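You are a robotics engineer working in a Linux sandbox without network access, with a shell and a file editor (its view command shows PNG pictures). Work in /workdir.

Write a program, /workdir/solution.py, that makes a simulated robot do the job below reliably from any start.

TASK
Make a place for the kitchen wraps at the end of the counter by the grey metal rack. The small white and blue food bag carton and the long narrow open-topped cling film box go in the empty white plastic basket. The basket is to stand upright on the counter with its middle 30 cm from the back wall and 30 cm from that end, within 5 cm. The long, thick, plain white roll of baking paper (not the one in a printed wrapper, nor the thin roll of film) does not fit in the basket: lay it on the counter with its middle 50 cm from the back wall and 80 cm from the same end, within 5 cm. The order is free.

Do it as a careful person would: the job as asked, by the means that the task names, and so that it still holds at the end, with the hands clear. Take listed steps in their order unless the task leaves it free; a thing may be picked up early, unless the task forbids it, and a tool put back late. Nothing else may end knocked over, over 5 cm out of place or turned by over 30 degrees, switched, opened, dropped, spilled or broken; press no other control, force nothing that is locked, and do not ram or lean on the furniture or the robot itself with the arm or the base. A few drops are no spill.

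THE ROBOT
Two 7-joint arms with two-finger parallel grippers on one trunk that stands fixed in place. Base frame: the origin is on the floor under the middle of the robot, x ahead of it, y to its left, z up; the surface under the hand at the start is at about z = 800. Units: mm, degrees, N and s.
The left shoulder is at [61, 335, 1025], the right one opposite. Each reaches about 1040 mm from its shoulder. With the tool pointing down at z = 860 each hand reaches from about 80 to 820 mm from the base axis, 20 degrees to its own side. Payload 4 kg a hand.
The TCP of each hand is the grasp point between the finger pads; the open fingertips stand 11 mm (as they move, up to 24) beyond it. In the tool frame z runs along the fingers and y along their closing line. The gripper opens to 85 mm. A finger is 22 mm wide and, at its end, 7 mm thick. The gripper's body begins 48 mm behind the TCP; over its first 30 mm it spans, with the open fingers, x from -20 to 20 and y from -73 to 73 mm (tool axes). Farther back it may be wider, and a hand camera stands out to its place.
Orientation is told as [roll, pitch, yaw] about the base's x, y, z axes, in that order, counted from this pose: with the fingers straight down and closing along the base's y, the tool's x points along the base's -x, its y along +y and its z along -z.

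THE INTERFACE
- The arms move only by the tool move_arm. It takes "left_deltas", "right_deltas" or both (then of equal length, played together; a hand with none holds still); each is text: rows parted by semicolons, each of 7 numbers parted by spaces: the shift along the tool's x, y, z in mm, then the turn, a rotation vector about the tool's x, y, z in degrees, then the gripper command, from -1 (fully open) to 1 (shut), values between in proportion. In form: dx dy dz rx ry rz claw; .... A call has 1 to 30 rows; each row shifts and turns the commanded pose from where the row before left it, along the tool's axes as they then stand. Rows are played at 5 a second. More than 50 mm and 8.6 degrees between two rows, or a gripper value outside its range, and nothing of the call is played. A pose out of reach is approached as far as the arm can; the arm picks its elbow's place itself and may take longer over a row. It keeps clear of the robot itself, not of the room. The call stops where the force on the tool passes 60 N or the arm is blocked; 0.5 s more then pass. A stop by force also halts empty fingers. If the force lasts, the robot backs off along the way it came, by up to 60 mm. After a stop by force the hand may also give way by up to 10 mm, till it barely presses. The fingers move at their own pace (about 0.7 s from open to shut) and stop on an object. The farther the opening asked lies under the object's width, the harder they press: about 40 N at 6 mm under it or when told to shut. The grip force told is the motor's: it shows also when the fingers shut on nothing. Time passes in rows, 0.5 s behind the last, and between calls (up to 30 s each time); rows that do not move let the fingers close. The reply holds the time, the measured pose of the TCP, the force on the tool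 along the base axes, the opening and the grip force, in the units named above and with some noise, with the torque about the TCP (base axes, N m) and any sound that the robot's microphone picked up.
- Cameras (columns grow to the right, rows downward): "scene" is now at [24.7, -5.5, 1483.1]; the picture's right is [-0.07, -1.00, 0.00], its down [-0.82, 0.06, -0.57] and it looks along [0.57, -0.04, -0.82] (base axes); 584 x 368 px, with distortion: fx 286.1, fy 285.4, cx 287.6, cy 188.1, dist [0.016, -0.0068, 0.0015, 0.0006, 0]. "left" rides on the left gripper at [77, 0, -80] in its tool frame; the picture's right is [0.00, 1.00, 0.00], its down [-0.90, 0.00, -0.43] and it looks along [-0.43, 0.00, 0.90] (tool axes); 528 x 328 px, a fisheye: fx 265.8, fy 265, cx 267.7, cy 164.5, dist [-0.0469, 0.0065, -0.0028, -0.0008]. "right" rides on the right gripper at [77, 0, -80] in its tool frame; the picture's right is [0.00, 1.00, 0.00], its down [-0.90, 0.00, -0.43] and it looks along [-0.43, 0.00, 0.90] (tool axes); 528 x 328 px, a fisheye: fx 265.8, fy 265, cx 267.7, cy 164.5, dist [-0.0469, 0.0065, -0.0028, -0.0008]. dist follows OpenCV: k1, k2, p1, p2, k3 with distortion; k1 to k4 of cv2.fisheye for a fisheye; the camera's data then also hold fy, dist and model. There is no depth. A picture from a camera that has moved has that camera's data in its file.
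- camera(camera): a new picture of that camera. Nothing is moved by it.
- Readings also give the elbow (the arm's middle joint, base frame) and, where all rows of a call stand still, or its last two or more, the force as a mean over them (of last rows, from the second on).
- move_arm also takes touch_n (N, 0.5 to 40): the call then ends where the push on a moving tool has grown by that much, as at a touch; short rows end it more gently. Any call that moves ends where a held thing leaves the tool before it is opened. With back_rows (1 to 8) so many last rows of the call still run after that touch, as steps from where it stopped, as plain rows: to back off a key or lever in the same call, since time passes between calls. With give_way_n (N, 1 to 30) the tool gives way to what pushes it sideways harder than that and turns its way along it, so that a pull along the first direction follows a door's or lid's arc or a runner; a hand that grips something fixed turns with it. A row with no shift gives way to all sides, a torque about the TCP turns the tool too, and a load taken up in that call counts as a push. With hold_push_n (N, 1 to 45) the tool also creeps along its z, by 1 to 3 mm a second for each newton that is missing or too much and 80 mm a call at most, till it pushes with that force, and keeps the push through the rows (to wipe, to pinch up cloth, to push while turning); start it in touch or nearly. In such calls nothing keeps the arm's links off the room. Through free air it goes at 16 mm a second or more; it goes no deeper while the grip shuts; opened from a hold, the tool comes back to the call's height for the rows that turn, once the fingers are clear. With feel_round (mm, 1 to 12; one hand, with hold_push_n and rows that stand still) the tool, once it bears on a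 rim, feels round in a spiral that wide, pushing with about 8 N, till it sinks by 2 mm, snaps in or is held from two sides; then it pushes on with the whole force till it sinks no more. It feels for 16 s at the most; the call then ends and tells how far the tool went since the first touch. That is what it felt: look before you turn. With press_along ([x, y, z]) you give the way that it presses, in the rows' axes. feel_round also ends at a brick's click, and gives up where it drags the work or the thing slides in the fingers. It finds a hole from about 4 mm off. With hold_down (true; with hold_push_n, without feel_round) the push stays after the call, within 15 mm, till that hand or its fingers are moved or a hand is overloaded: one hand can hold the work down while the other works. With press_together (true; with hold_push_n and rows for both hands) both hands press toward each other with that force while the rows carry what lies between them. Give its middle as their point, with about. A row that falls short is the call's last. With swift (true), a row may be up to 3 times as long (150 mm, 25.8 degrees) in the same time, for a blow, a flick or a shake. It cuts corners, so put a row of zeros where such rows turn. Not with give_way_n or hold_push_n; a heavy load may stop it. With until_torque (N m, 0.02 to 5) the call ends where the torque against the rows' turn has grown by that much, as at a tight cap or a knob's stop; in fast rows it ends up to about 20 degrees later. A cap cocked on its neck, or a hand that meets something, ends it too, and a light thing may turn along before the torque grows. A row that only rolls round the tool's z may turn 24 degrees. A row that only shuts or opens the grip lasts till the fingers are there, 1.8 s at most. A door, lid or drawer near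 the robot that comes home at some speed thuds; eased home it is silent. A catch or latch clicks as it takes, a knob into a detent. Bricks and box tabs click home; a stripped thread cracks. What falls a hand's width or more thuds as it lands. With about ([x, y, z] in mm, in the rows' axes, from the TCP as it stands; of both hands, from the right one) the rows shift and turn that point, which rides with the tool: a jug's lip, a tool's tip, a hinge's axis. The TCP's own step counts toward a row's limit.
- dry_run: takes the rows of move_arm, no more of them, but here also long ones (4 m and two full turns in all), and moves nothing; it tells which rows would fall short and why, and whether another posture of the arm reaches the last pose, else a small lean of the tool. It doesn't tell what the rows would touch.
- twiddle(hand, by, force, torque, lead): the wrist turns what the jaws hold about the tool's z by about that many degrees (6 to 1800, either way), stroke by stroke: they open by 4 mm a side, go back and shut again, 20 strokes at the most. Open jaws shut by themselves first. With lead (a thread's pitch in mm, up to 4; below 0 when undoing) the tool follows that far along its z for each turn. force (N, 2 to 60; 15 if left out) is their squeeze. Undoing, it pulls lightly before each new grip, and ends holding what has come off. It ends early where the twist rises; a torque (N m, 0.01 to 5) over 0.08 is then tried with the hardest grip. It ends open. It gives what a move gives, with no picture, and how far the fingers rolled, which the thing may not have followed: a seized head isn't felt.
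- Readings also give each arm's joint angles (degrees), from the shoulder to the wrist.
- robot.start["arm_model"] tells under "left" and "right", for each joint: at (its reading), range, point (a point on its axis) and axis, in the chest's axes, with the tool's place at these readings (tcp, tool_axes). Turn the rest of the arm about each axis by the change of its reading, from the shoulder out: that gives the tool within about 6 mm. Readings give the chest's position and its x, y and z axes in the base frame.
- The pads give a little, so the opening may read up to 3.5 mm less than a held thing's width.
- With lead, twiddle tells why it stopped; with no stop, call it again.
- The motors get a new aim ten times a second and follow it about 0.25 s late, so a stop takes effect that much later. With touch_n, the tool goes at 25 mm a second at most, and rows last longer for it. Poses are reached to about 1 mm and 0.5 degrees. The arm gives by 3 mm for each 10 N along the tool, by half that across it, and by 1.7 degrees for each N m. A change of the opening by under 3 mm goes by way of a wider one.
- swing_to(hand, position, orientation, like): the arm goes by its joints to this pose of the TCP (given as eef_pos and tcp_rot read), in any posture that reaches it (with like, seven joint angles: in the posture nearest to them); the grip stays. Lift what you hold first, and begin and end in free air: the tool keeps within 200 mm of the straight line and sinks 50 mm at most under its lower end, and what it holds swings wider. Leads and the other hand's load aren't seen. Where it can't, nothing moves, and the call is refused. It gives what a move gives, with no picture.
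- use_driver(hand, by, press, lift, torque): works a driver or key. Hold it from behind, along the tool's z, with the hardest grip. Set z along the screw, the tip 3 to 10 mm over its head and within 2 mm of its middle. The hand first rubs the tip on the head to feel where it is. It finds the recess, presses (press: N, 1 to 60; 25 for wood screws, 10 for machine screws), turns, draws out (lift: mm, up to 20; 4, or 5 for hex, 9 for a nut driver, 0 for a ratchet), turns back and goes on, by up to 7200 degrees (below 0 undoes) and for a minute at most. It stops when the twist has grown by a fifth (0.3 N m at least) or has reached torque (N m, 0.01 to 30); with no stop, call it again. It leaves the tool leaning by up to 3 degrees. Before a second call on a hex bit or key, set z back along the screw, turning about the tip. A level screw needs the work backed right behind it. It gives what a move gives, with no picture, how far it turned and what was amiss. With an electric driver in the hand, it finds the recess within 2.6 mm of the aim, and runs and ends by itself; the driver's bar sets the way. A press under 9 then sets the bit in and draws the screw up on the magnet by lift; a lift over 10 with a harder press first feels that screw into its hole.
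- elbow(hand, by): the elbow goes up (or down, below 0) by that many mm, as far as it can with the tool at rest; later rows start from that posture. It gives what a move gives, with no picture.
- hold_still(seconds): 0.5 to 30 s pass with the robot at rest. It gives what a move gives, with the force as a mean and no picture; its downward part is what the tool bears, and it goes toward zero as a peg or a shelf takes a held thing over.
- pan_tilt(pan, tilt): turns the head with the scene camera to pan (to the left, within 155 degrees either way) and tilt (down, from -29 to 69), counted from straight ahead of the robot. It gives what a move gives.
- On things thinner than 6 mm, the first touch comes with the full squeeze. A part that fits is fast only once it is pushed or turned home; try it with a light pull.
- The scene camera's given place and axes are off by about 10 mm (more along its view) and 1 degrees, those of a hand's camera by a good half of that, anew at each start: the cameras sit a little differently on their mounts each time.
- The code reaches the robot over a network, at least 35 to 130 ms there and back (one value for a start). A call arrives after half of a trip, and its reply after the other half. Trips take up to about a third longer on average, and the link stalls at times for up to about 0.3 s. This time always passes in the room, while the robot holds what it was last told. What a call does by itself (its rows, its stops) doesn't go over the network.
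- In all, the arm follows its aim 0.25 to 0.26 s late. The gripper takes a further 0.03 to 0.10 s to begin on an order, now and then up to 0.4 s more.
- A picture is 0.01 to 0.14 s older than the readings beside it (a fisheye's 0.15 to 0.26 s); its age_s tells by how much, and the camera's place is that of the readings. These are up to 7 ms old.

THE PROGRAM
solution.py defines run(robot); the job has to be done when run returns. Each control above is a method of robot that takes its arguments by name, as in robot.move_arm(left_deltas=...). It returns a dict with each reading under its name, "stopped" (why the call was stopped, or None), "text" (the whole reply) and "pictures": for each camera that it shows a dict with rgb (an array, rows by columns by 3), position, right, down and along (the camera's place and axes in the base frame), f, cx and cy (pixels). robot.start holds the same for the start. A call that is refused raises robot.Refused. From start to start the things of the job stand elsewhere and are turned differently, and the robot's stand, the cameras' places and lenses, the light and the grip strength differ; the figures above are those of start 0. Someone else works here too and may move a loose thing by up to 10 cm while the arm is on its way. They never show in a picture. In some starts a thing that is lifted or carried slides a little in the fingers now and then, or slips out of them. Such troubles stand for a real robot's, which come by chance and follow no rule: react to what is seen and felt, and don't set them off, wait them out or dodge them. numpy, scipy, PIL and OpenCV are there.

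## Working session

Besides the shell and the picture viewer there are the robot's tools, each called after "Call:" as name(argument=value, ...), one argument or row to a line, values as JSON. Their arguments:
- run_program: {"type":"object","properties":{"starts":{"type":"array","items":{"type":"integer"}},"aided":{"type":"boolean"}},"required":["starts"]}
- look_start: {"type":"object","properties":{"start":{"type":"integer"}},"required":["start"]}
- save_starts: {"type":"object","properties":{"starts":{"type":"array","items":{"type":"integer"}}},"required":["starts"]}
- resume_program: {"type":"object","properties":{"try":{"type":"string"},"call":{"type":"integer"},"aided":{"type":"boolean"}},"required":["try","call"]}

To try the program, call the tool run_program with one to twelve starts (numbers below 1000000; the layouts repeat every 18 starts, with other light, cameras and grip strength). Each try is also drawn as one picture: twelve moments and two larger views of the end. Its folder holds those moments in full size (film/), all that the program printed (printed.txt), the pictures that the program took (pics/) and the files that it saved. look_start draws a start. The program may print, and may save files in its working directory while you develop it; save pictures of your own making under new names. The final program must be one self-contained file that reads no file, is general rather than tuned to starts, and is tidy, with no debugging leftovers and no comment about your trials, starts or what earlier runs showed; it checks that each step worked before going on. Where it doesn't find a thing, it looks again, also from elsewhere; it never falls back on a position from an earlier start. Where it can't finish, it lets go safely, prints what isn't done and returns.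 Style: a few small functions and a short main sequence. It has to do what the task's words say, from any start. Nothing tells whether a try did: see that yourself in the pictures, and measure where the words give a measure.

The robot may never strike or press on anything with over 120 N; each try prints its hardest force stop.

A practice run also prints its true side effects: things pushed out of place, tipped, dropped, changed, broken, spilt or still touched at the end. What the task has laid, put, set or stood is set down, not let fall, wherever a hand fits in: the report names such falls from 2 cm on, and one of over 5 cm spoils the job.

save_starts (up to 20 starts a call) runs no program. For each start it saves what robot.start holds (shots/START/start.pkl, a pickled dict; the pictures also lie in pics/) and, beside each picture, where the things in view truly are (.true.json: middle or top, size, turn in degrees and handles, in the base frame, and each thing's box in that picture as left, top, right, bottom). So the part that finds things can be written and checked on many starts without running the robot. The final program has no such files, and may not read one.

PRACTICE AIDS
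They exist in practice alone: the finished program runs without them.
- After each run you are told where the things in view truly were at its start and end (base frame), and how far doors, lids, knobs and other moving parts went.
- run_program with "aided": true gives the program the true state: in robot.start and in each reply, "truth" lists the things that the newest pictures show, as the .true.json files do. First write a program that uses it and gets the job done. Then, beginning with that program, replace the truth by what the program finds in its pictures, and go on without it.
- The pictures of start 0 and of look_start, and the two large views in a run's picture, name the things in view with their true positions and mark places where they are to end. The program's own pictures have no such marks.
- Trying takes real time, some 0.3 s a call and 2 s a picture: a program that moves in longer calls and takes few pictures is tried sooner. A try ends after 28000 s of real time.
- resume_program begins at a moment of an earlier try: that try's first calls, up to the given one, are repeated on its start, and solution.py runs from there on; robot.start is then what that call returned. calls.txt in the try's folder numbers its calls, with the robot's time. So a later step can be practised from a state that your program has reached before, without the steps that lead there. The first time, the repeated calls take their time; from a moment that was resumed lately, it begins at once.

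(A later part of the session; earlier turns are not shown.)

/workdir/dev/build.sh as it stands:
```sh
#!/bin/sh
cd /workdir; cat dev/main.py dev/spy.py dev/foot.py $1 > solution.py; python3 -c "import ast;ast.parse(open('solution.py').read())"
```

Call:
run_program(
  starts=[1008,1027,1046,1065,1084,1103,1122,1141,1160,1179],
)

```text
start 1008: the program ran to its end; ended at 346 s after 172 calls; force stops 0; side effects: none; picture: runs/030_start1008/film.png
truly, at the start (base frame, mm): food bag carton middle [759.0, -47.0, 826.0], turned 89.0 degrees; white basket top [448.0, -108.0, 804.0], turned 0.0 degrees; cling film box middle [441.0, 444.0, 824.0], turned 19.0 degrees; white basket middle [448.0, -108.0, 857.0], turned 0.0 degrees; counter end top [680.0, -450.0, 800.0], turned -90.0 degrees; unwrapped baking paper roll middle [751.0, 160.0, 825.0], turned -25.0 degrees; black counter top [610.0, 440.0, 800.0], turned -90.0 degrees; kitchen scale tare button middle [678.0, 340.0, 819.0], slid to -0.0 (shut 0.0, open 2.0)
truly, at the end (base frame, mm): food bag carton middle [701.0, -437.0, 830.0], turned 1.0 degrees; white basket top [701.0, -401.0, 804.0], turned 1.0 degrees; cling film box middle [700.0, -363.0, 832.0], turned 1.0 degrees; white basket middle [701.0, -401.0, 857.0], turned 1.0 degrees; counter end top [680.0, -450.0, 800.0], turned -90.0 degrees; unwrapped baking paper roll middle [498.0, 104.0, 825.0], turned -25.0 degrees; black counter top [610.0, 440.0, 800.0], turned -90.0 degrees; large folded baking paper sheet middle [447.0, 750.0, 800.0], its own corners [[368.0, 570.0, 800.0], [368.0, 570.0, 800.0], [367.0, 930.0, 800.0], [367.0, 930.0, 800.0]], 52% lying open
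truly, parts that move: kitchen scale tare button slides from 0 (shut) to 2 (open) mm: -0 at the start, -0 to -0 on the way, -0 at the end; carton flap turns from 0 (shut) to 170 (open) degrees: 0 at the start, 0 to 0 on the way, 0 at the end; kettle switch turns from 0 (shut) to 14 (open) degrees: 0 at the start, 0 to 0 on the way, 0 at the end; right wide cupboard door turns from 0 (shut) to 108 (open) degrees: 0 at the start, 0 to 0 on the way, 0 at the end; second drawer slides from 0 (shut) to 595 (open) mm: 0 at the start, 0 to 0 on the way, 0 at the end; third drawer slides from 0 (shut) to 595 (open) mm: 0 at the start, 0 to 0 on the way, 0 at the end
Everything is in place.

start 1027: the program ran to its end; ended at 503 s after 232 calls; force stops 0; side effects: none; picture: runs/030_start1027/film.png
truly, at the start (base frame, mm): food bag carton middle [843.0, 126.0, 826.0], turned 81.0 degrees; white basket top [417.0, 136.0, 804.0], turned -84.0 degrees; cling film box middle [530.0, 468.0, 824.0], turned -148.0 degrees; white basket middle [417.0, 136.0, 857.0], turned -84.0 degrees; counter end top [730.0, -400.0, 800.0], turned -90.0 degrees; unwrapped baking paper roll middle [697.0, 156.0, 825.0], turned 72.0 degrees; black counter top [660.0, 490.0, 800.0], turned -90.0 degrees
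truly, at the end (base frame, mm): food bag carton middle [718.0, -350.0, 830.0], turned 98.0 degrees; white basket top [756.0, -346.0, 804.0], turned -83.0 degrees; cling film box middle [794.0, -341.0, 832.0], turned 97.0 degrees; white basket middle [756.0, -346.0, 857.0], turned -83.0 degrees; unwrapped baking paper roll middle [553.0, 150.0, 825.0], turned 72.0 degrees; black counter top [660.0, 490.0, 800.0], turned -90.0 degrees
truly, parts that move: carton flap turns from 0 (shut) to 170 (open) degrees: 0 at the start, 0 to 0 on the way, 0 at the end; kitchen scale tare button slides from 0 (shut) to 2 (open) mm: -0 at the start, -0 to -0 on the way, -0 at the end; kettle switch turns from 0 (shut) to 14 (open) degrees: 0 at the start, 0 to 0 on the way, 0 at the end; kettle lid turns from 0 (shut) to 82 (open) degrees: -0 at the start, -0 to -0 on the way, -0 at the end; right wide cupboard door turns from 0 (shut) to 108 (open) degrees: 0 at the start, 0 to 0 on the way, 0 at the end; second drawer slides from 0 (shut) to 595 (open) mm: 0 at the start, 0 to 0 on the way, 0 at the end; third drawer slides from 0 (shut) to 595 (open) mm: 0 at the start, 0 to 0 on the way, 0 at the end
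Looking again: the cling film box has moved.
Everything is in place.

start 1046: the program ran to its end; ended at 348 s after 172 calls; force stops 0; side effects: none; picture: runs/030_start1046/film.png
truly, at the start (base frame, mm): food bag carton middle [715.0, -115.0, 826.0], turned -176.0 degrees; white basket top [372.0, -6.0, 804.0], turned -95.0 degrees; cling film box middle [371.0, 356.0, 824.0], turned -136.0 degrees; white basket middle [372.0, -6.0, 857.0], turned -95.0 degrees; counter end top [630.0, -450.0, 800.0], turned -90.0 degrees; unwrapped baking paper roll middle [733.0, 129.0, 825.0], turned -176.0 degrees; black counter top [560.0, 440.0, 800.0], turned -90.0 degrees; carton flap middle [622.0, -122.0, 824.0], turned to 0.0 degrees (shut 0.0, open 170.0); kitchen scale tare button middle [677.0, 286.0, 819.0], slid to -0.0 (shut 0.0, open 2.0)
truly, at the end (base frame, mm): food bag carton middle [615.0, -390.0, 830.0], turned -94.0 degrees; white basket top [652.0, -397.0, 804.0], turned -94.0 degrees; cling film box middle [686.0, -399.0, 832.0], turned -94.0 degrees; white basket middle [652.0, -397.0, 857.0], turned -94.0 degrees; counter end top [630.0, -450.0, 800.0], turned -90.0 degrees; unwrapped baking paper roll middle [451.0, 101.0, 825.0], turned -177.0 degrees; black counter top [560.0, 440.0, 800.0], turned -90.0 degrees; large folded baking paper sheet middle [397.0, 750.0, 800.0], its own corners [[318.0, 570.0, 800.0], [318.0, 570.0, 800.0], [317.0, 930.0, 800.0], [317.0, 930.0, 800.0]], 52% lying open
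truly, parts that move: carton flap turns from 0 (shut) to 170 (open) degrees: 0 at the start, 0 to 0 on the way, 0 at the end; kitchen scale tare button slides from 0 (shut) to 2 (open) mm: -0 at the start, -0 to -0 on the way, -0 at the end; kettle switch turns from 0 (shut) to 14 (open) degrees: 0 at the start, 0 to 0 on the way, 0 at the end; right wide cupboard door turns from 0 (shut) to 108 (open) degrees: 0 at the start, 0 to 0 on the way, 0 at the end; second drawer slides from 0 (shut) to 595 (open) mm: 0 at the start, 0 to 0 on the way, 0 at the end; third drawer slides from 0 (shut) to 595 (open) mm: 0 at the start, 0 to 0 on the way, 0 at the end
Everything is in place.

start 1065: the program ran to its end; ended at 346 s after 172 calls; force stops 0; side effects: none; picture: runs/030_start1065/film.png
truly, at the start (base frame, mm): food bag carton middle [725.0, -208.0, 826.0], turned -145.0 degrees; white basket top [383.0, -89.0, 804.0], turned 63.0 degrees; cling film box middle [405.0, 383.0, 824.0], turned -143.0 degrees; white basket middle [383.0, -89.0, 857.0], turned 63.0 degrees; counter end top [630.0, -500.0, 800.0], turned -90.0 degrees; unwrapped baking paper roll middle [709.0, 185.0, 825.0], turned 0.0 degrees; black counter top [560.0, 390.0, 800.0], turned -90.0 degrees; carton flap middle [649.0, -262.0, 824.0], turned to 0.0 degrees (shut 0.0, open 170.0); kitchen scale tare button middle [721.0, 291.0, 819.0], slid to -0.0 (shut 0.0, open 2.0)
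truly, at the end (base frame, mm): food bag carton middle [623.0, -432.0, 830.0], turned -118.0 degrees; white basket top [655.0, -451.0, 804.0], turned 62.0 degrees; cling film box middle [685.0, -467.0, 832.0], turned -118.0 degrees; white basket middle [655.0, -451.0, 857.0], turned 62.0 degrees; counter end top [630.0, -500.0, 800.0], turned -90.0 degrees; unwrapped baking paper roll middle [452.0, 51.0, 825.0], turned 0.0 degrees; black counter top [560.0, 390.0, 800.0], turned -90.0 degrees; large folded baking paper sheet middle [397.0, 700.0, 800.0], its own corners [[318.0, 520.0, 800.0], [318.0, 520.0, 800.0], [317.0, 880.0, 800.0], [317.0, 880.0, 800.0]], 52% lying open
truly, parts that move: carton flap turns from 0 (shut) to 170 (open) degrees: 0 at the start, 0 to 0 on the way, 0 at the end; kitchen scale tare button slides from 0 (shut) to 2 (open) mm: -0 at the start, -0 to -0 on the way, -0 at the end; kettle switch turns from 0 (shut) to 14 (open) degrees: 0 at the start, 0 to 0 on the way, 0 at the end; kettle lid turns from 0 (shut) to 82 (open) degrees: -0 at the start, -0 to -0 on the way, -0 at the end; right wide cupboard door turns from 0 (shut) to 108 (open) degrees: 0 at the start, 0 to 0 on the way, 0 at the end; second drawer slides from 0 (shut) to 595 (open) mm: 0 at the start, 0 to 0 on the way, 0 at the end; third drawer slides from 0 (shut) to 595 (open) mm: 0 at the start, 0 to 0 on the way, 0 at the end
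Everything is in place.

start 1084: the program ran to its end; ended at 354 s after 172 calls; force stops 0; side effects: none; picture: runs/030_start1084/film.png
truly, at the start (base frame, mm): food bag carton middle [655.0, -42.0, 826.0], turned -12.0 degrees; white basket top [359.0, 50.0, 804.0], turned -90.0 degrees; cling film box middle [381.0, 515.0, 824.0], turned 26.0 degrees; white basket middle [359.0, 50.0, 857.0], turned -90.0 degrees; counter end top [680.0, -400.0, 800.0], turned -90.0 degrees; unwrapped baking paper roll middle [624.0, 285.0, 825.0], turned 0.0 degrees; black counter top [610.0, 490.0, 800.0], turned -90.0 degrees; kitchen scale tare button middle [636.0, 390.0, 819.0], slid to -0.0 (shut 0.0, open 2.0)
truly, at the end (base frame, mm): food bag carton middle [669.0, -345.0, 830.0], turned -92.0 degrees; white basket top [706.0, -346.0, 804.0], turned -91.0 degrees; cling film box middle [742.0, -347.0, 832.0], turned -91.0 degrees; white basket middle [706.0, -346.0, 857.0], turned -91.0 degrees; counter end top [680.0, -400.0, 800.0], turned -90.0 degrees; unwrapped baking paper roll middle [503.0, 152.0, 826.0], turned 0.0 degrees; black counter top [610.0, 490.0, 800.0], turned -90.0 degrees; large folded baking paper sheet middle [447.0, 800.0, 800.0], its own corners [[368.0, 620.0, 800.0], [368.0, 620.0, 800.0], [367.0, 980.0, 800.0], [367.0, 980.0, 800.0]], 52% lying open
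truly, parts that move: kitchen scale tare button slides from 0 (shut) to 2 (open) mm: -0 at the start, -0 to -0 on the way, -0 at the end; carton flap turns from 0 (shut) to 170 (open) degrees: 0 at the start, 0 to 0 on the way, 0 at the end; kettle switch turns from 0 (shut) to 14 (open) degrees: 0 at the start, 0 to 0 on the way, 0 at the end; right wide cupboard door turns from 0 (shut) to 108 (open) degrees: 0 at the start, 0 to 0 on the way, 0 at the end; second drawer slides from 0 (shut) to 595 (open) mm: 0 at the start, 0 to 0 on the way, 0 at the end; third drawer slides from 0 (shut) to 595 (open) mm: 0 at the start, 0 to 0 on the way, 0 at the end
Everything is in place.

start 1103: the program ran to its end; ended at 356 s after 172 calls; force stops 0; side effects: none; picture: runs/030_start1103/film.png
truly, at the start (base frame, mm): food bag carton middle [739.0, -175.0, 826.0], turned 87.0 degrees; white basket top [453.0, -43.0, 804.0], turned 82.0 degrees; cling film box middle [485.0, 335.0, 824.0], turned -177.0 degrees; white basket middle [453.0, -43.0, 857.0], turned 82.0 degrees; counter end top [730.0, -450.0, 800.0], turned -90.0 degrees; unwrapped baking paper roll middle [808.0, 134.0, 825.0], turned -35.0 degrees; black counter top [660.0, 440.0, 800.0], turned -90.0 degrees
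truly, at the end (base frame, mm): food bag carton middle [701.0, -400.0, 830.0], turned 85.0 degrees; cling film box middle [777.0, -404.0, 832.0], turned 85.0 degrees; white basket middle [739.0, -400.0, 857.0], turned 85.0 degrees; unwrapped baking paper roll middle [546.0, 102.0, 825.0], turned -35.0 degrees; black counter top [660.0, 440.0, 800.0], turned -90.0 degrees; large folded baking paper sheet middle [497.0, 750.0, 800.0], its own corners [[418.0, 570.0, 800.0], [418.0, 570.0, 800.0], [417.0, 930.0, 800.0], [417.0, 930.0, 800.0]], 52% lying open
truly, parts that move: carton flap turns from 0 (shut) to 170 (open) degrees: 0 at the start, 0 to 0 on the way, 0 at the end; kitchen scale tare button slides from 0 (shut) to 2 (open) mm: -0 at the start, -0 to -0 on the way, -0 at the end; kettle switch turns from 0 (shut) to 14 (open) degrees: 0 at the start, 0 to 0 on the way, 0 at the end; second drawer slides from 0 (shut) to 595 (open) mm: 0 at the start, 0 to 0 on the way, 0 at the end; right wide cupboard door turns from 0 (shut) to 108 (open) degrees: 0 at the start, 0 to 0 on the way, 0 at the end; third drawer slides from 0 (shut) to 595 (open) mm: 0 at the start, 0 to 0 on the way, 0 at the end
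Everything is in place.

start 1122: the program ran to its end; ended at 358 s after 172 calls; force stops 0; side effects: none; picture: runs/030_start1122/film.png
truly, at the start (base frame, mm): food bag carton middle [761.0, 96.0, 826.0], turned 91.0 degrees; white basket top [449.0, -22.0, 804.0], turned 84.0 degrees; cling film box middle [295.0, 442.0, 824.0], turned 38.0 degrees; white basket middle [449.0, -22.0, 857.0], turned 84.0 degrees; counter end top [630.0, -450.0, 800.0], turned -90.0 degrees; unwrapped baking paper roll middle [605.0, 235.0, 825.0], turned 0.0 degrees; black counter top [560.0, 440.0, 800.0], turned -90.0 degrees; kitchen scale tare button middle [617.0, 340.0, 819.0], slid to -0.0 (shut 0.0, open 2.0)
truly, at the end (base frame, mm): food bag carton middle [614.0, -397.0, 830.0], turned 85.0 degrees; white basket top [652.0, -399.0, 804.0], turned 85.0 degrees; cling film box middle [686.0, -401.0, 832.0], turned 85.0 degrees; white basket middle [652.0, -399.0, 857.0], turned 85.0 degrees; counter end top [630.0, -450.0, 800.0], turned -90.0 degrees; unwrapped baking paper roll middle [452.0, 101.0, 825.0], turned 0.0 degrees; black counter top [560.0, 440.0, 800.0], turned -90.0 degrees; large folded baking paper sheet middle [397.0, 750.0, 800.0], its own corners [[318.0, 570.0, 800.0], [318.0, 570.0, 800.0], [317.0, 930.0, 800.0], [317.0, 930.0, 800.0]], 52% lying open
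truly, parts that move: kitchen scale tare button slides from 0 (shut) to 2 (open) mm: -0 at the start, -0 to -0 on the way, -0 at the end; carton flap turns from 0 (shut) to 170 (open) degrees: 0 at the start, 0 to 0 on the way, 0 at the end; kettle switch turns from 0 (shut) to 14 (open) degrees: 0 at the start, 0 to 0 on the way, 0 at the end; right wide cupboard door turns from 0 (shut) to 108 (open) degrees: 0 at the start, 0 to 0 on the way, 0 at the end; second drawer slides from 0 (shut) to 595 (open) mm: 0 at the start, 0 to 0 on the way, 0 at the end; third drawer slides from 0 (shut) to 595 (open) mm: 0 at the start, 0 to 0 on the way, 0 at the end
Everything is in place.

start 1141: the program ran to its end; ended at 364 s after 172 calls; force stops 0; side effects: none; picture: runs/030_start1141/film.png
truly, at the start (base frame, mm): food bag carton middle [727.0, -163.0, 826.0], turned 119.0 degrees; white basket top [400.0, -72.0, 804.0], turned -90.0 degrees; cling film box middle [503.0, 376.0, 824.0], turned 114.0 degrees; white basket middle [400.0, -72.0, 857.0], turned -90.0 degrees; counter end top [630.0, -450.0, 800.0], turned -90.0 degrees; unwrapped baking paper roll middle [729.0, 50.0, 825.0], turned 21.0 degrees; black counter top [560.0, 440.0, 800.0], turned -90.0 degrees; carton flap middle [682.0, -82.0, 824.0], turned to 0.0 degrees (shut 0.0, open 170.0)
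truly, at the end (base frame, mm): food bag carton middle [617.0, -396.0, 830.0], turned -90.0 degrees; white basket top [656.0, -396.0, 804.0], turned -90.0 degrees; cling film box middle [691.0, -396.0, 832.0], turned 90.0 degrees; white basket middle [656.0, -396.0, 857.0], turned -90.0 degrees; counter end top [630.0, -450.0, 800.0], turned -90.0 degrees; unwrapped baking paper roll middle [451.0, 103.0, 826.0], turned 21.0 degrees; black counter top [560.0, 440.0, 800.0], turned -90.0 degrees; large folded baking paper sheet middle [397.0, 750.0, 800.0], its own corners [[318.0, 570.0, 800.0], [318.0, 570.0, 800.0], [317.0, 930.0, 800.0], [317.0, 930.0, 800.0]], 52% lying open
truly, parts that move: carton flap turns from 0 (shut) to 170 (open) degrees: 0 at the start, 0 to 0 on the way, 0 at the end; kitchen scale tare button slides from 0 (shut) to 2 (open) mm: -0 at the start, -0 to -0 on the way, -0 at the end; kettle switch turns from 0 (shut) to 14 (open) degrees: 0 at the start, 0 to 0 on the way, 0 at the end; kettle lid turns from 0 (shut) to 82 (open) degrees: -0 at the start, -0 to -0 on the way, -0 at the end; second drawer slides from 0 (shut) to 595 (open) mm: 0 at the start, 0 to 0 on the way, 0 at the end; rear dust tab turns from 0 (shut) to 150 (open) degrees: 0 at the start, 0 to 0 on the way, 0 at the end; third drawer slides from 0 (shut) to 595 (open) mm: 0 at the start, 0 to 0 on the way, 0 at the end
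Everything is in place.

start 1160: the program ran to its end; ended at 371 s after 174 calls; force stops 0; side effects: none; picture: runs/030_start1160/film.png
truly, at the start (base frame, mm): food bag carton middle [787.0, -107.0, 826.0], turned 133.0 degrees; white basket top [419.0, 49.0, 804.0], turned 178.0 degrees; cling film box middle [355.0, 429.0, 824.0], turned 77.0 degrees; white basket middle [419.0, 49.0, 857.0], turned 178.0 degrees; counter end top [680.0, -400.0, 800.0], turned -90.0 degrees; unwrapped baking paper roll middle [774.0, 312.0, 825.0], turned 0.0 degrees; black counter top [610.0, 490.0, 800.0], turned -90.0 degrees; kitchen scale tare button middle [645.0, 390.0, 819.0], slid to -0.0 (shut 0.0, open 2.0); dark tea box middle [678.0, -868.0, 905.0], turned -86.0 degrees; kitchen scale middle [728.0, 450.0, 809.0], turned -87.0 degrees
truly, at the end (base frame, mm): food bag carton middle [699.0, -388.0, 830.0], turned -2.0 degrees; white basket top [704.0, -350.0, 804.0], turned 178.0 degrees; cling film box middle [705.0, -314.0, 832.0], turned -2.0 degrees; white basket middle [704.0, -350.0, 857.0], turned 178.0 degrees; counter end top [680.0, -400.0, 800.0], turned -90.0 degrees; unwrapped baking paper roll middle [502.0, 150.0, 825.0], turned 1.0 degrees; black counter top [610.0, 490.0, 800.0], turned -90.0 degrees; large folded baking paper sheet middle [447.0, 800.0, 800.0], its own corners [[368.0, 620.0, 800.0], [368.0, 620.0, 800.0], [367.0, 980.0, 800.0], [367.0, 980.0, 800.0]], 52% lying open
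truly, parts that move: kitchen scale tare button slides from 0 (shut) to 2 (open) mm: -0 at the start, -0 to -0 on the way, -0 at the end; carton flap turns from 0 (shut) to 170 (open) degrees: 0 at the start, 0 to 0 on the way, 0 at the end; right wide cupboard door turns from 0 (shut) to 108 (open) degrees: 0 at the start, 0 to 0 on the way, 0 at the end; second drawer slides from 0 (shut) to 595 (open) mm: 0 at the start, 0 to 0 on the way, 0 at the end; kettle lid turns from 0 (shut) to 82 (open) degrees: -0 at the start, -0 to -0 on the way, -0 at the end; kettle switch turns from 0 (shut) to 14 (open) degrees: 0 at the start, 0 to 0 on the way, 0 at the end; third drawer slides from 0 (shut) to 595 (open) mm: 0 at the start, 0 to 0 on the way, 0 at the end
Everything is in place.

start 1179: the program ran to its end; ended at 428 s after 210 calls; force stops 0; side effects: none; picture: runs/030_start1179/film.png
truly, at the start (base frame, mm): food bag carton middle [634.0, -38.0, 826.0], turned 172.0 degrees; white basket top [352.0, -62.0, 804.0], turned -90.0 degrees; cling film box middle [298.0, 360.0, 824.0], turned -136.0 degrees; white basket middle [352.0, -62.0, 857.0], turned -90.0 degrees; counter end top [630.0, -450.0, 800.0], turned -90.0 degrees; unwrapped baking paper roll middle [460.0, 192.0, 825.0], turned 1.0 degrees; black counter top [560.0, 440.0, 800.0], turned -90.0 degrees; carton flap middle [542.0, -26.0, 824.0], turned to 0.0 degrees (shut 0.0, open 170.0); kitchen scale tare button middle [645.0, 340.0, 819.0], slid to -0.0 (shut 0.0, open 2.0)
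truly, at the end (base frame, mm): food bag carton middle [616.0, -400.0, 830.0], turned -89.0 degrees; white basket top [651.0, -399.0, 804.0], turned -90.0 degrees; cling film box middle [687.0, -399.0, 832.0], turned -90.0 degrees; white basket middle [651.0, -399.0, 857.0], turned -90.0 degrees; counter end top [630.0, -450.0, 800.0], turned -90.0 degrees; unwrapped baking paper roll middle [454.0, 100.0, 826.0], turned 1.0 degrees; black counter top [560.0, 440.0, 800.0], turned -90.0 degrees; large folded baking paper sheet middle [397.0, 750.0, 800.0], its own corners [[318.0, 570.0, 800.0], [318.0, 570.0, 800.0], [317.0, 930.0, 800.0], [317.0, 930.0, 800.0]], 52% lying open
truly, parts that move: carton flap turns from 0 (shut) to 170 (open) degrees: 0 at the start, 0 to 0 on the way, 0 at the end; kitchen scale tare button slides from 0 (shut) to 2 (open) mm: -0 at the start, -0 to -0 on the way, -0 at the end; right wide cupboard door turns from 0 (shut) to 108 (open) degrees: 0 at the start, 0 to 0 on the way, 0 at the end; second drawer slides from 0 (shut) to 595 (open) mm: 0 at the start, 0 to 0 on the way, 0 at the end; third drawer slides from 0 (shut) to 595 (open) mm: 0 at the start, 0 to 0 on the way, 0 at the end
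Looking again: the food bag carton slipped out.
Everything is in place.
```

View /workdir/runs/030_start1179/film.png

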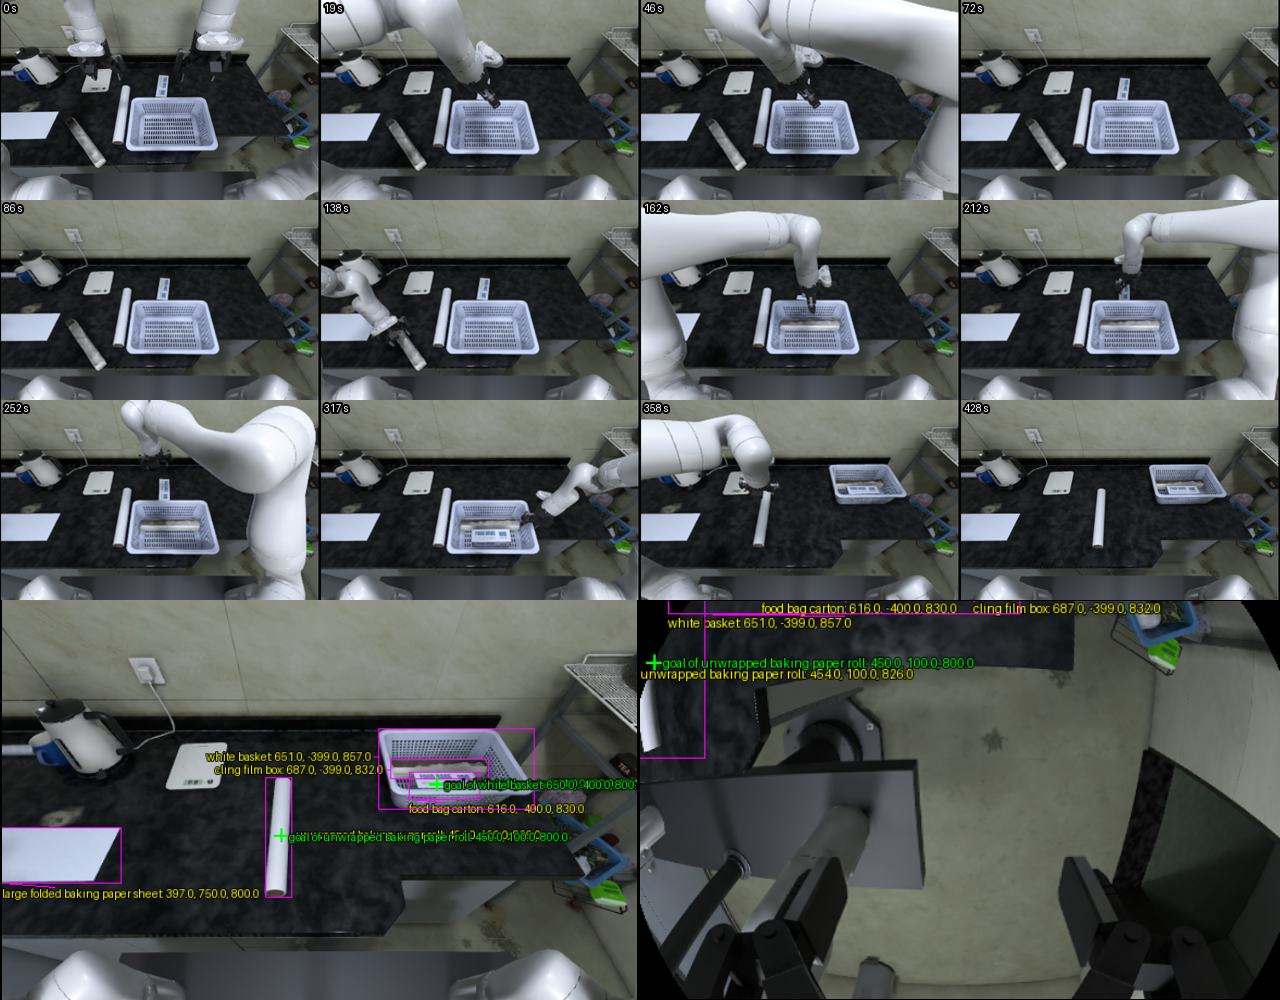

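```bash
ls /workdir/runs/030_start1179 /workdir/runs/030_start1179/film | tr '\n' ' '
```

```text
/workdir/runs/030_start1179: calls.txt film film.png pics printed.txt solution.py  /workdir/runs/030_start1179/film: 00_0s.png 01_19s.png 02_46s.png 03_72s.png 04_86s.png 05_138s.png 06_162s.png 07_212s.png 08_252s.png 09_317s.png 10_358s.png 11_428s.png 
```

```bash
cd /workdir/dev; sed -i 's/CAP=480/CAP=760/' spy.py; ./build.sh dev/drop.py
```

```text
(no output)
```

Call:
run_program(
  starts=[10,9,13,21],
  aided=true,
)

```text
start 10: the program ran to its end; ended at 981 s after 505 calls; force stops 0; side effects: none; picture: runs/031_start10/film.png
truly, at the start (base frame, mm): food bag carton middle [757.0, 52.0, 826.0], turned 98.0 degrees; white basket top [469.0, -28.0, 804.0], turned 171.0 degrees; cling film box middle [507.0, 336.0, 824.0], turned -167.0 degrees; white basket middle [469.0, -28.0, 857.0], turned 171.0 degrees; counter end top [680.0, -400.0, 800.0], turned -90.0 degrees; unwrapped baking paper roll middle [633.0, 223.0, 825.0], turned -177.0 degrees; black counter top [610.0, 490.0, 800.0], turned -90.0 degrees
truly, at the end (base frame, mm): food bag carton middle [694.0, -383.0, 830.0], turned 171.0 degrees; white basket top [704.0, -347.0, 804.0], turned 172.0 degrees; cling film box middle [710.0, -309.0, 832.0], turned 172.0 degrees; white basket middle [704.0, -347.0, 857.0], turned 172.0 degrees; counter end top [680.0, -400.0, 800.0], turned -90.0 degrees; unwrapped baking paper roll middle [502.0, 154.0, 825.0], turned -178.0 degrees; black counter top [610.0, 490.0, 800.0], turned -90.0 degrees; large folded baking paper sheet middle [447.0, 800.0, 800.0], its own corners [[368.0, 620.0, 800.0], [368.0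, 620.0, 800.0], [367.0, 980.0, 800.0], [367.0, 980.0, 800.0]], 52% lying open
truly, parts that move: carton flap turns from 0 (shut) to 170 (open) degrees: 0 at the start, 0 to 0.1 on the way, 0 at the end; kitchen scale tare button slides from 0 (shut) to 2 (open) mm: -0 at the start, -0 to -0 on the way, -0 at the end; second drawer slides from 0 (shut) to 595 (open) mm: 0 at the start, 0 to 0 on the way, 0 at the end; kettle switch turns from 0 (shut) to 14 (open) degrees: 0 at the start, 0 to 0 on the way, 0 at the end; rear dust tab turns from 0 (shut) to 150 (open) degrees: 0 at the start, 0 to 0 on the way, 0 at the end; third drawer slides from 0 (shut) to 595 (open) mm: 0 at the start, 0 to 0 on the way, 0 at the end; end cupboard door turns from 0 (shut) to 108 (open) degrees: 0 at the start, 0 to 0 on the way, 0 at the end
Looking again: the cling film box has moved. DROP clin (497, 146, 824, 174, 90, 48) Looking again: the cling film box slipped out. DROP food (529, -167, 830, 163, 180, 53) Looking again: the food bag carton slipped out. Everything is in place. t=981 cpu=120

start 9: the program ran to its end; ended at 1046 s after 525 calls; force stops 0; side effects: none; picture: runs/031_start9/film.png
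truly, at the start (base frame, mm): food bag carton middle [634.0, -38.0, 826.0], turned 172.0 degrees; white basket top [352.0, -62.0, 804.0], turned -90.0 degrees; cling film box middle [298.0, 360.0, 824.0], turned -136.0 degrees; white basket middle [352.0, -62.0, 857.0], turned -90.0 degrees; counter end top [630.0, -450.0, 800.0], turned -90.0 degrees; unwrapped baking paper roll middle [460.0, 192.0, 825.0], turned 1.0 degrees; black counter top [560.0, 440.0, 800.0], turned -90.0 degrees; carton flap middle [542.0, -26.0, 824.0], turned to 0.0 degrees (shut 0.0, open 170.0); kitchen scale tare button middle [645.0, 340.0, 819.0], slid to -0.0 (shut 0.0, open 2.0)
truly, at the end (base frame, mm): food bag carton middle [619.0, -398.0, 830.0], turned -90.0 degrees; white basket top [655.0, -398.0, 804.0], turned -90.0 degrees; cling film box middle [693.0, -398.0, 832.0], turned -90.0 degrees; white basket middle [655.0, -398.0, 857.0], turned -90.0 degrees; counter end top [630.0, -450.0, 800.0], turned -90.0 degrees; unwrapped baking paper roll middle [453.0, 104.0, 825.0], turned 0.0 degrees; black counter top [560.0, 440.0, 800.0], turned -90.0 degrees; large folded baking paper sheet middle [397.0, 750.0, 800.0], its own corners [[318.0, 570.0, 800.0], [318.0, 570.0, 800.0], [317.0, 930.0, 800.0], [317.0, 930.0, 800.0]], 52% lying open
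truly, parts that move: carton flap turns from 0 (shut) to 170 (open) degrees: 0 at the start, 0 to 0 on the way, 0 at the end; kitchen scale tare button slides from 0 (shut) to 2 (open) mm: -0 at the start, -0 to -0 on the way, -0 at the end; kettle switch turns from 0 (shut) to 14 (open) degrees: 0 at the start, 0 to 0 on the way, 0 at the end; right wide cupboard door turns from 0 (shut) to 108 (open) degrees: 0 at the start, 0 to 0 on the way, 0 at the end; second drawer slides from 0 (shut) to 595 (open) mm: 0 at the start, 0 to 0 on the way, 0 at the end; end cupboard door turns from 0 (shut) to 108 (open) degrees: 0 at the start, 0 to 0 on the way, 0 at the end; third drawer slides from 0 (shut) to 595 (open) mm: 0 at the start, 0 to 0 on the way, 0 at the end
Looking again: the cling film box has moved. Looking again: the cling film box slipped out. DROP clin (388, 20, 895, -101, 26, 183) Looking again: the cling film box slipped out. DROP food (299, -5, 830, -100, 180, 53) Looking again: the food bag carton slipped out. Looking again: the food bag carton has moved. Everything is in place. t=1046 cpu=141

start 13: the program ran to its end; ended at 862 s after 426 calls; force stops 0; side effects: none; picture: runs/031_start13/film.png
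truly, at the start (base frame, mm): food bag carton middle [799.0, 80.0, 826.0], turned 3.0 degrees; white basket top [444.0, 30.0, 804.0], turned -151.0 degrees; cling film box middle [373.0, 521.0, 824.0], turned 9.0 degrees; white basket middle [444.0, 30.0, 857.0], turned -151.0 degrees; counter end top [680.0, -400.0, 800.0], turned -90.0 degrees; unwrapped baking paper roll middle [746.0, 285.0, 825.0], turned 0.0 degrees; black counter top [610.0, 490.0, 800.0], turned -90.0 degrees
truly, at the end (base frame, mm): food bag carton middle [717.0, -383.0, 830.0], turned -151.0 degrees; white basket top [704.0, -348.0, 804.0], turned -151.0 degrees; cling film box middle [686.0, -316.0, 832.0], turned 29.0 degrees; white basket middle [704.0, -348.0, 857.0], turned -151.0 degrees; unwrapped baking paper roll middle [501.0, 153.0, 825.0], turned 0.0 degrees; black counter top [610.0, 490.0, 800.0], turned -90.0 degrees; large folded baking paper sheet middle [447.0, 800.0, 800.0], its own corners [[368.0, 620.0, 800.0], [368.0, 620.0, 800.0], [367.0, 980.0, 800.0], [367.0, 980.0, 800.0]], 52% lying open
truly, parts that move: kitchen scale tare button slides from 0 (shut) to 2 (open) mm: -0 at the start, -0 to -0 on the way, -0 at the end; carton flap turns from 0 (shut) to 170 (open) degrees: 0 at the start, 0 to 0.1 on the way, 0 at the end; kettle switch turns from 0 (shut) to 14 (open) degrees: 0 at the start, 0 to 0 on the way, 0 at the end; right wide cupboard door turns from 0 (shut) to 108 (open) degrees: 0 at the start, 0 to 0 on the way, 0 at the end; second drawer slides from 0 (shut) to 595 (open) mm: 0 at the start, 0 to 0 on the way, 0 at the end; third drawer slides from 0 (shut) to 595 (open) mm: 0 at the start, 0 to 0 on the way, 0 at the end
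Looking again: the cling film box has moved. DROP clin (411, 208, 824, 24, 0, 48) Looking again: the cling film box slipped out. Looking again: the cling film box slipped out. Looking again: the cling film box slipped out. DROP food (540, -80, 830, -153, 0, 53) Looking again: the food bag carton slipped out. Everything is in place. t=862 cpu=109

start 21: the program ran to its end; ended at 970 s after 476 calls; force stops 0; side effects: none; picture: runs/031_start21/film.png
truly, at the start (base frame, mm): food bag carton middle [725.0, -208.0, 826.0], turned -145.0 degrees; white basket top [383.0, -89.0, 804.0], turned 63.0 degrees; cling film box middle [405.0, 383.0, 824.0], turned -143.0 degrees; white basket middle [383.0, -89.0, 857.0], turned 63.0 degrees; counter end top [630.0, -500.0, 800.0], turned -90.0 degrees; unwrapped baking paper roll middle [709.0, 185.0, 825.0], turned 0.0 degrees; black counter top [560.0, 390.0, 800.0], turned -90.0 degrees
truly, at the end (base frame, mm): food bag carton middle [622.0, -431.0, 830.0], turned -119.0 degrees; white basket top [654.0, -450.0, 804.0], turned 60.0 degrees; cling film box middle [687.0, -469.0, 832.0], turned -120.0 degrees; white basket middle [654.0, -450.0, 857.0], turned 60.0 degrees; counter end top [630.0, -500.0, 800.0], turned -90.0 degrees; unwrapped baking paper roll middle [452.0, 52.0, 825.0], turned 0.0 degrees; black counter top [560.0, 390.0, 800.0], turned -90.0 degrees; large folded baking paper sheet middle [397.0, 700.0, 800.0], its own corners [[318.0, 520.0, 800.0], [318.0, 520.0, 800.0], [317.0, 880.0, 800.0], [317.0, 880.0, 800.0]], 52% lying open
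truly, parts that move: carton flap turns from 0 (shut) to 170 (open) degrees: 0 at the start, 0 to 0 on the way, 0 at the end; kitchen scale tare button slides from 0 (shut) to 2 (open) mm: -0 at the start, -0 to -0 on the way, -0 at the end; kettle switch turns from 0 (shut) to 14 (open) degrees: 0 at the start, 0 to 0 on the way, 0 at the end; kettle lid turns from 0 (shut) to 82 (open) degrees: -0 at the start, -0 to -0 on the way, -0 at the end; right wide cupboard door turns from 0 (shut) to 108 (open) degrees: 0 at the start, 0 to 0 on the way, 0 at the end; second drawer slides from 0 (shut) to 595 (open) mm: 0 at the start, 0 to 0 on the way, 0 at the end; front dust tab turns from 0 (shut) to 150 (open) degrees: 0 at the start, 0 to 0 on the way, 0 at the end; end cupboard door turns from 0 (shut) to 108 (open) degrees: 0 at the start, 0 to 0 on the way, 0 at the end
DROP clin (372, 0, 893, -116, 25, 178) Looking again: the cling film box slipped out. DROP food (466, -107, 881, -117, 66, 82) Looking again: the food bag carton slipped out. Looking again: the fingertips did not land on the cling film box. Looking again: the basket is not where it was. Looking again: the fingertips did not land on the cling film box. Everything is in place. t=970 cpu=171
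```

```bash
cd /workdir; cp dev/main.py solution.py
```

```text
(no output)
```

```bash
cd /workdir; cmp solution.py runs/030_start1179/solution.py && echo same; grep -nE "truth|pickle|open\(|import |print\(" solution.py
```

```text
same
7:import copy
8:import itertools
9:from dataclasses import dataclass, field, replace
11:import cv2
12:import numpy as np
13:from scipy.optimize import least_squares
14:from scipy.spatial.transform import Rotation
820:        print(f"Looking again: {trouble}.")
842:        print(f"Giving up: {trouble}.")
845:    print("Not in place: " + ", ".join(undone) + "." if undone else "Everything is in place.")
```

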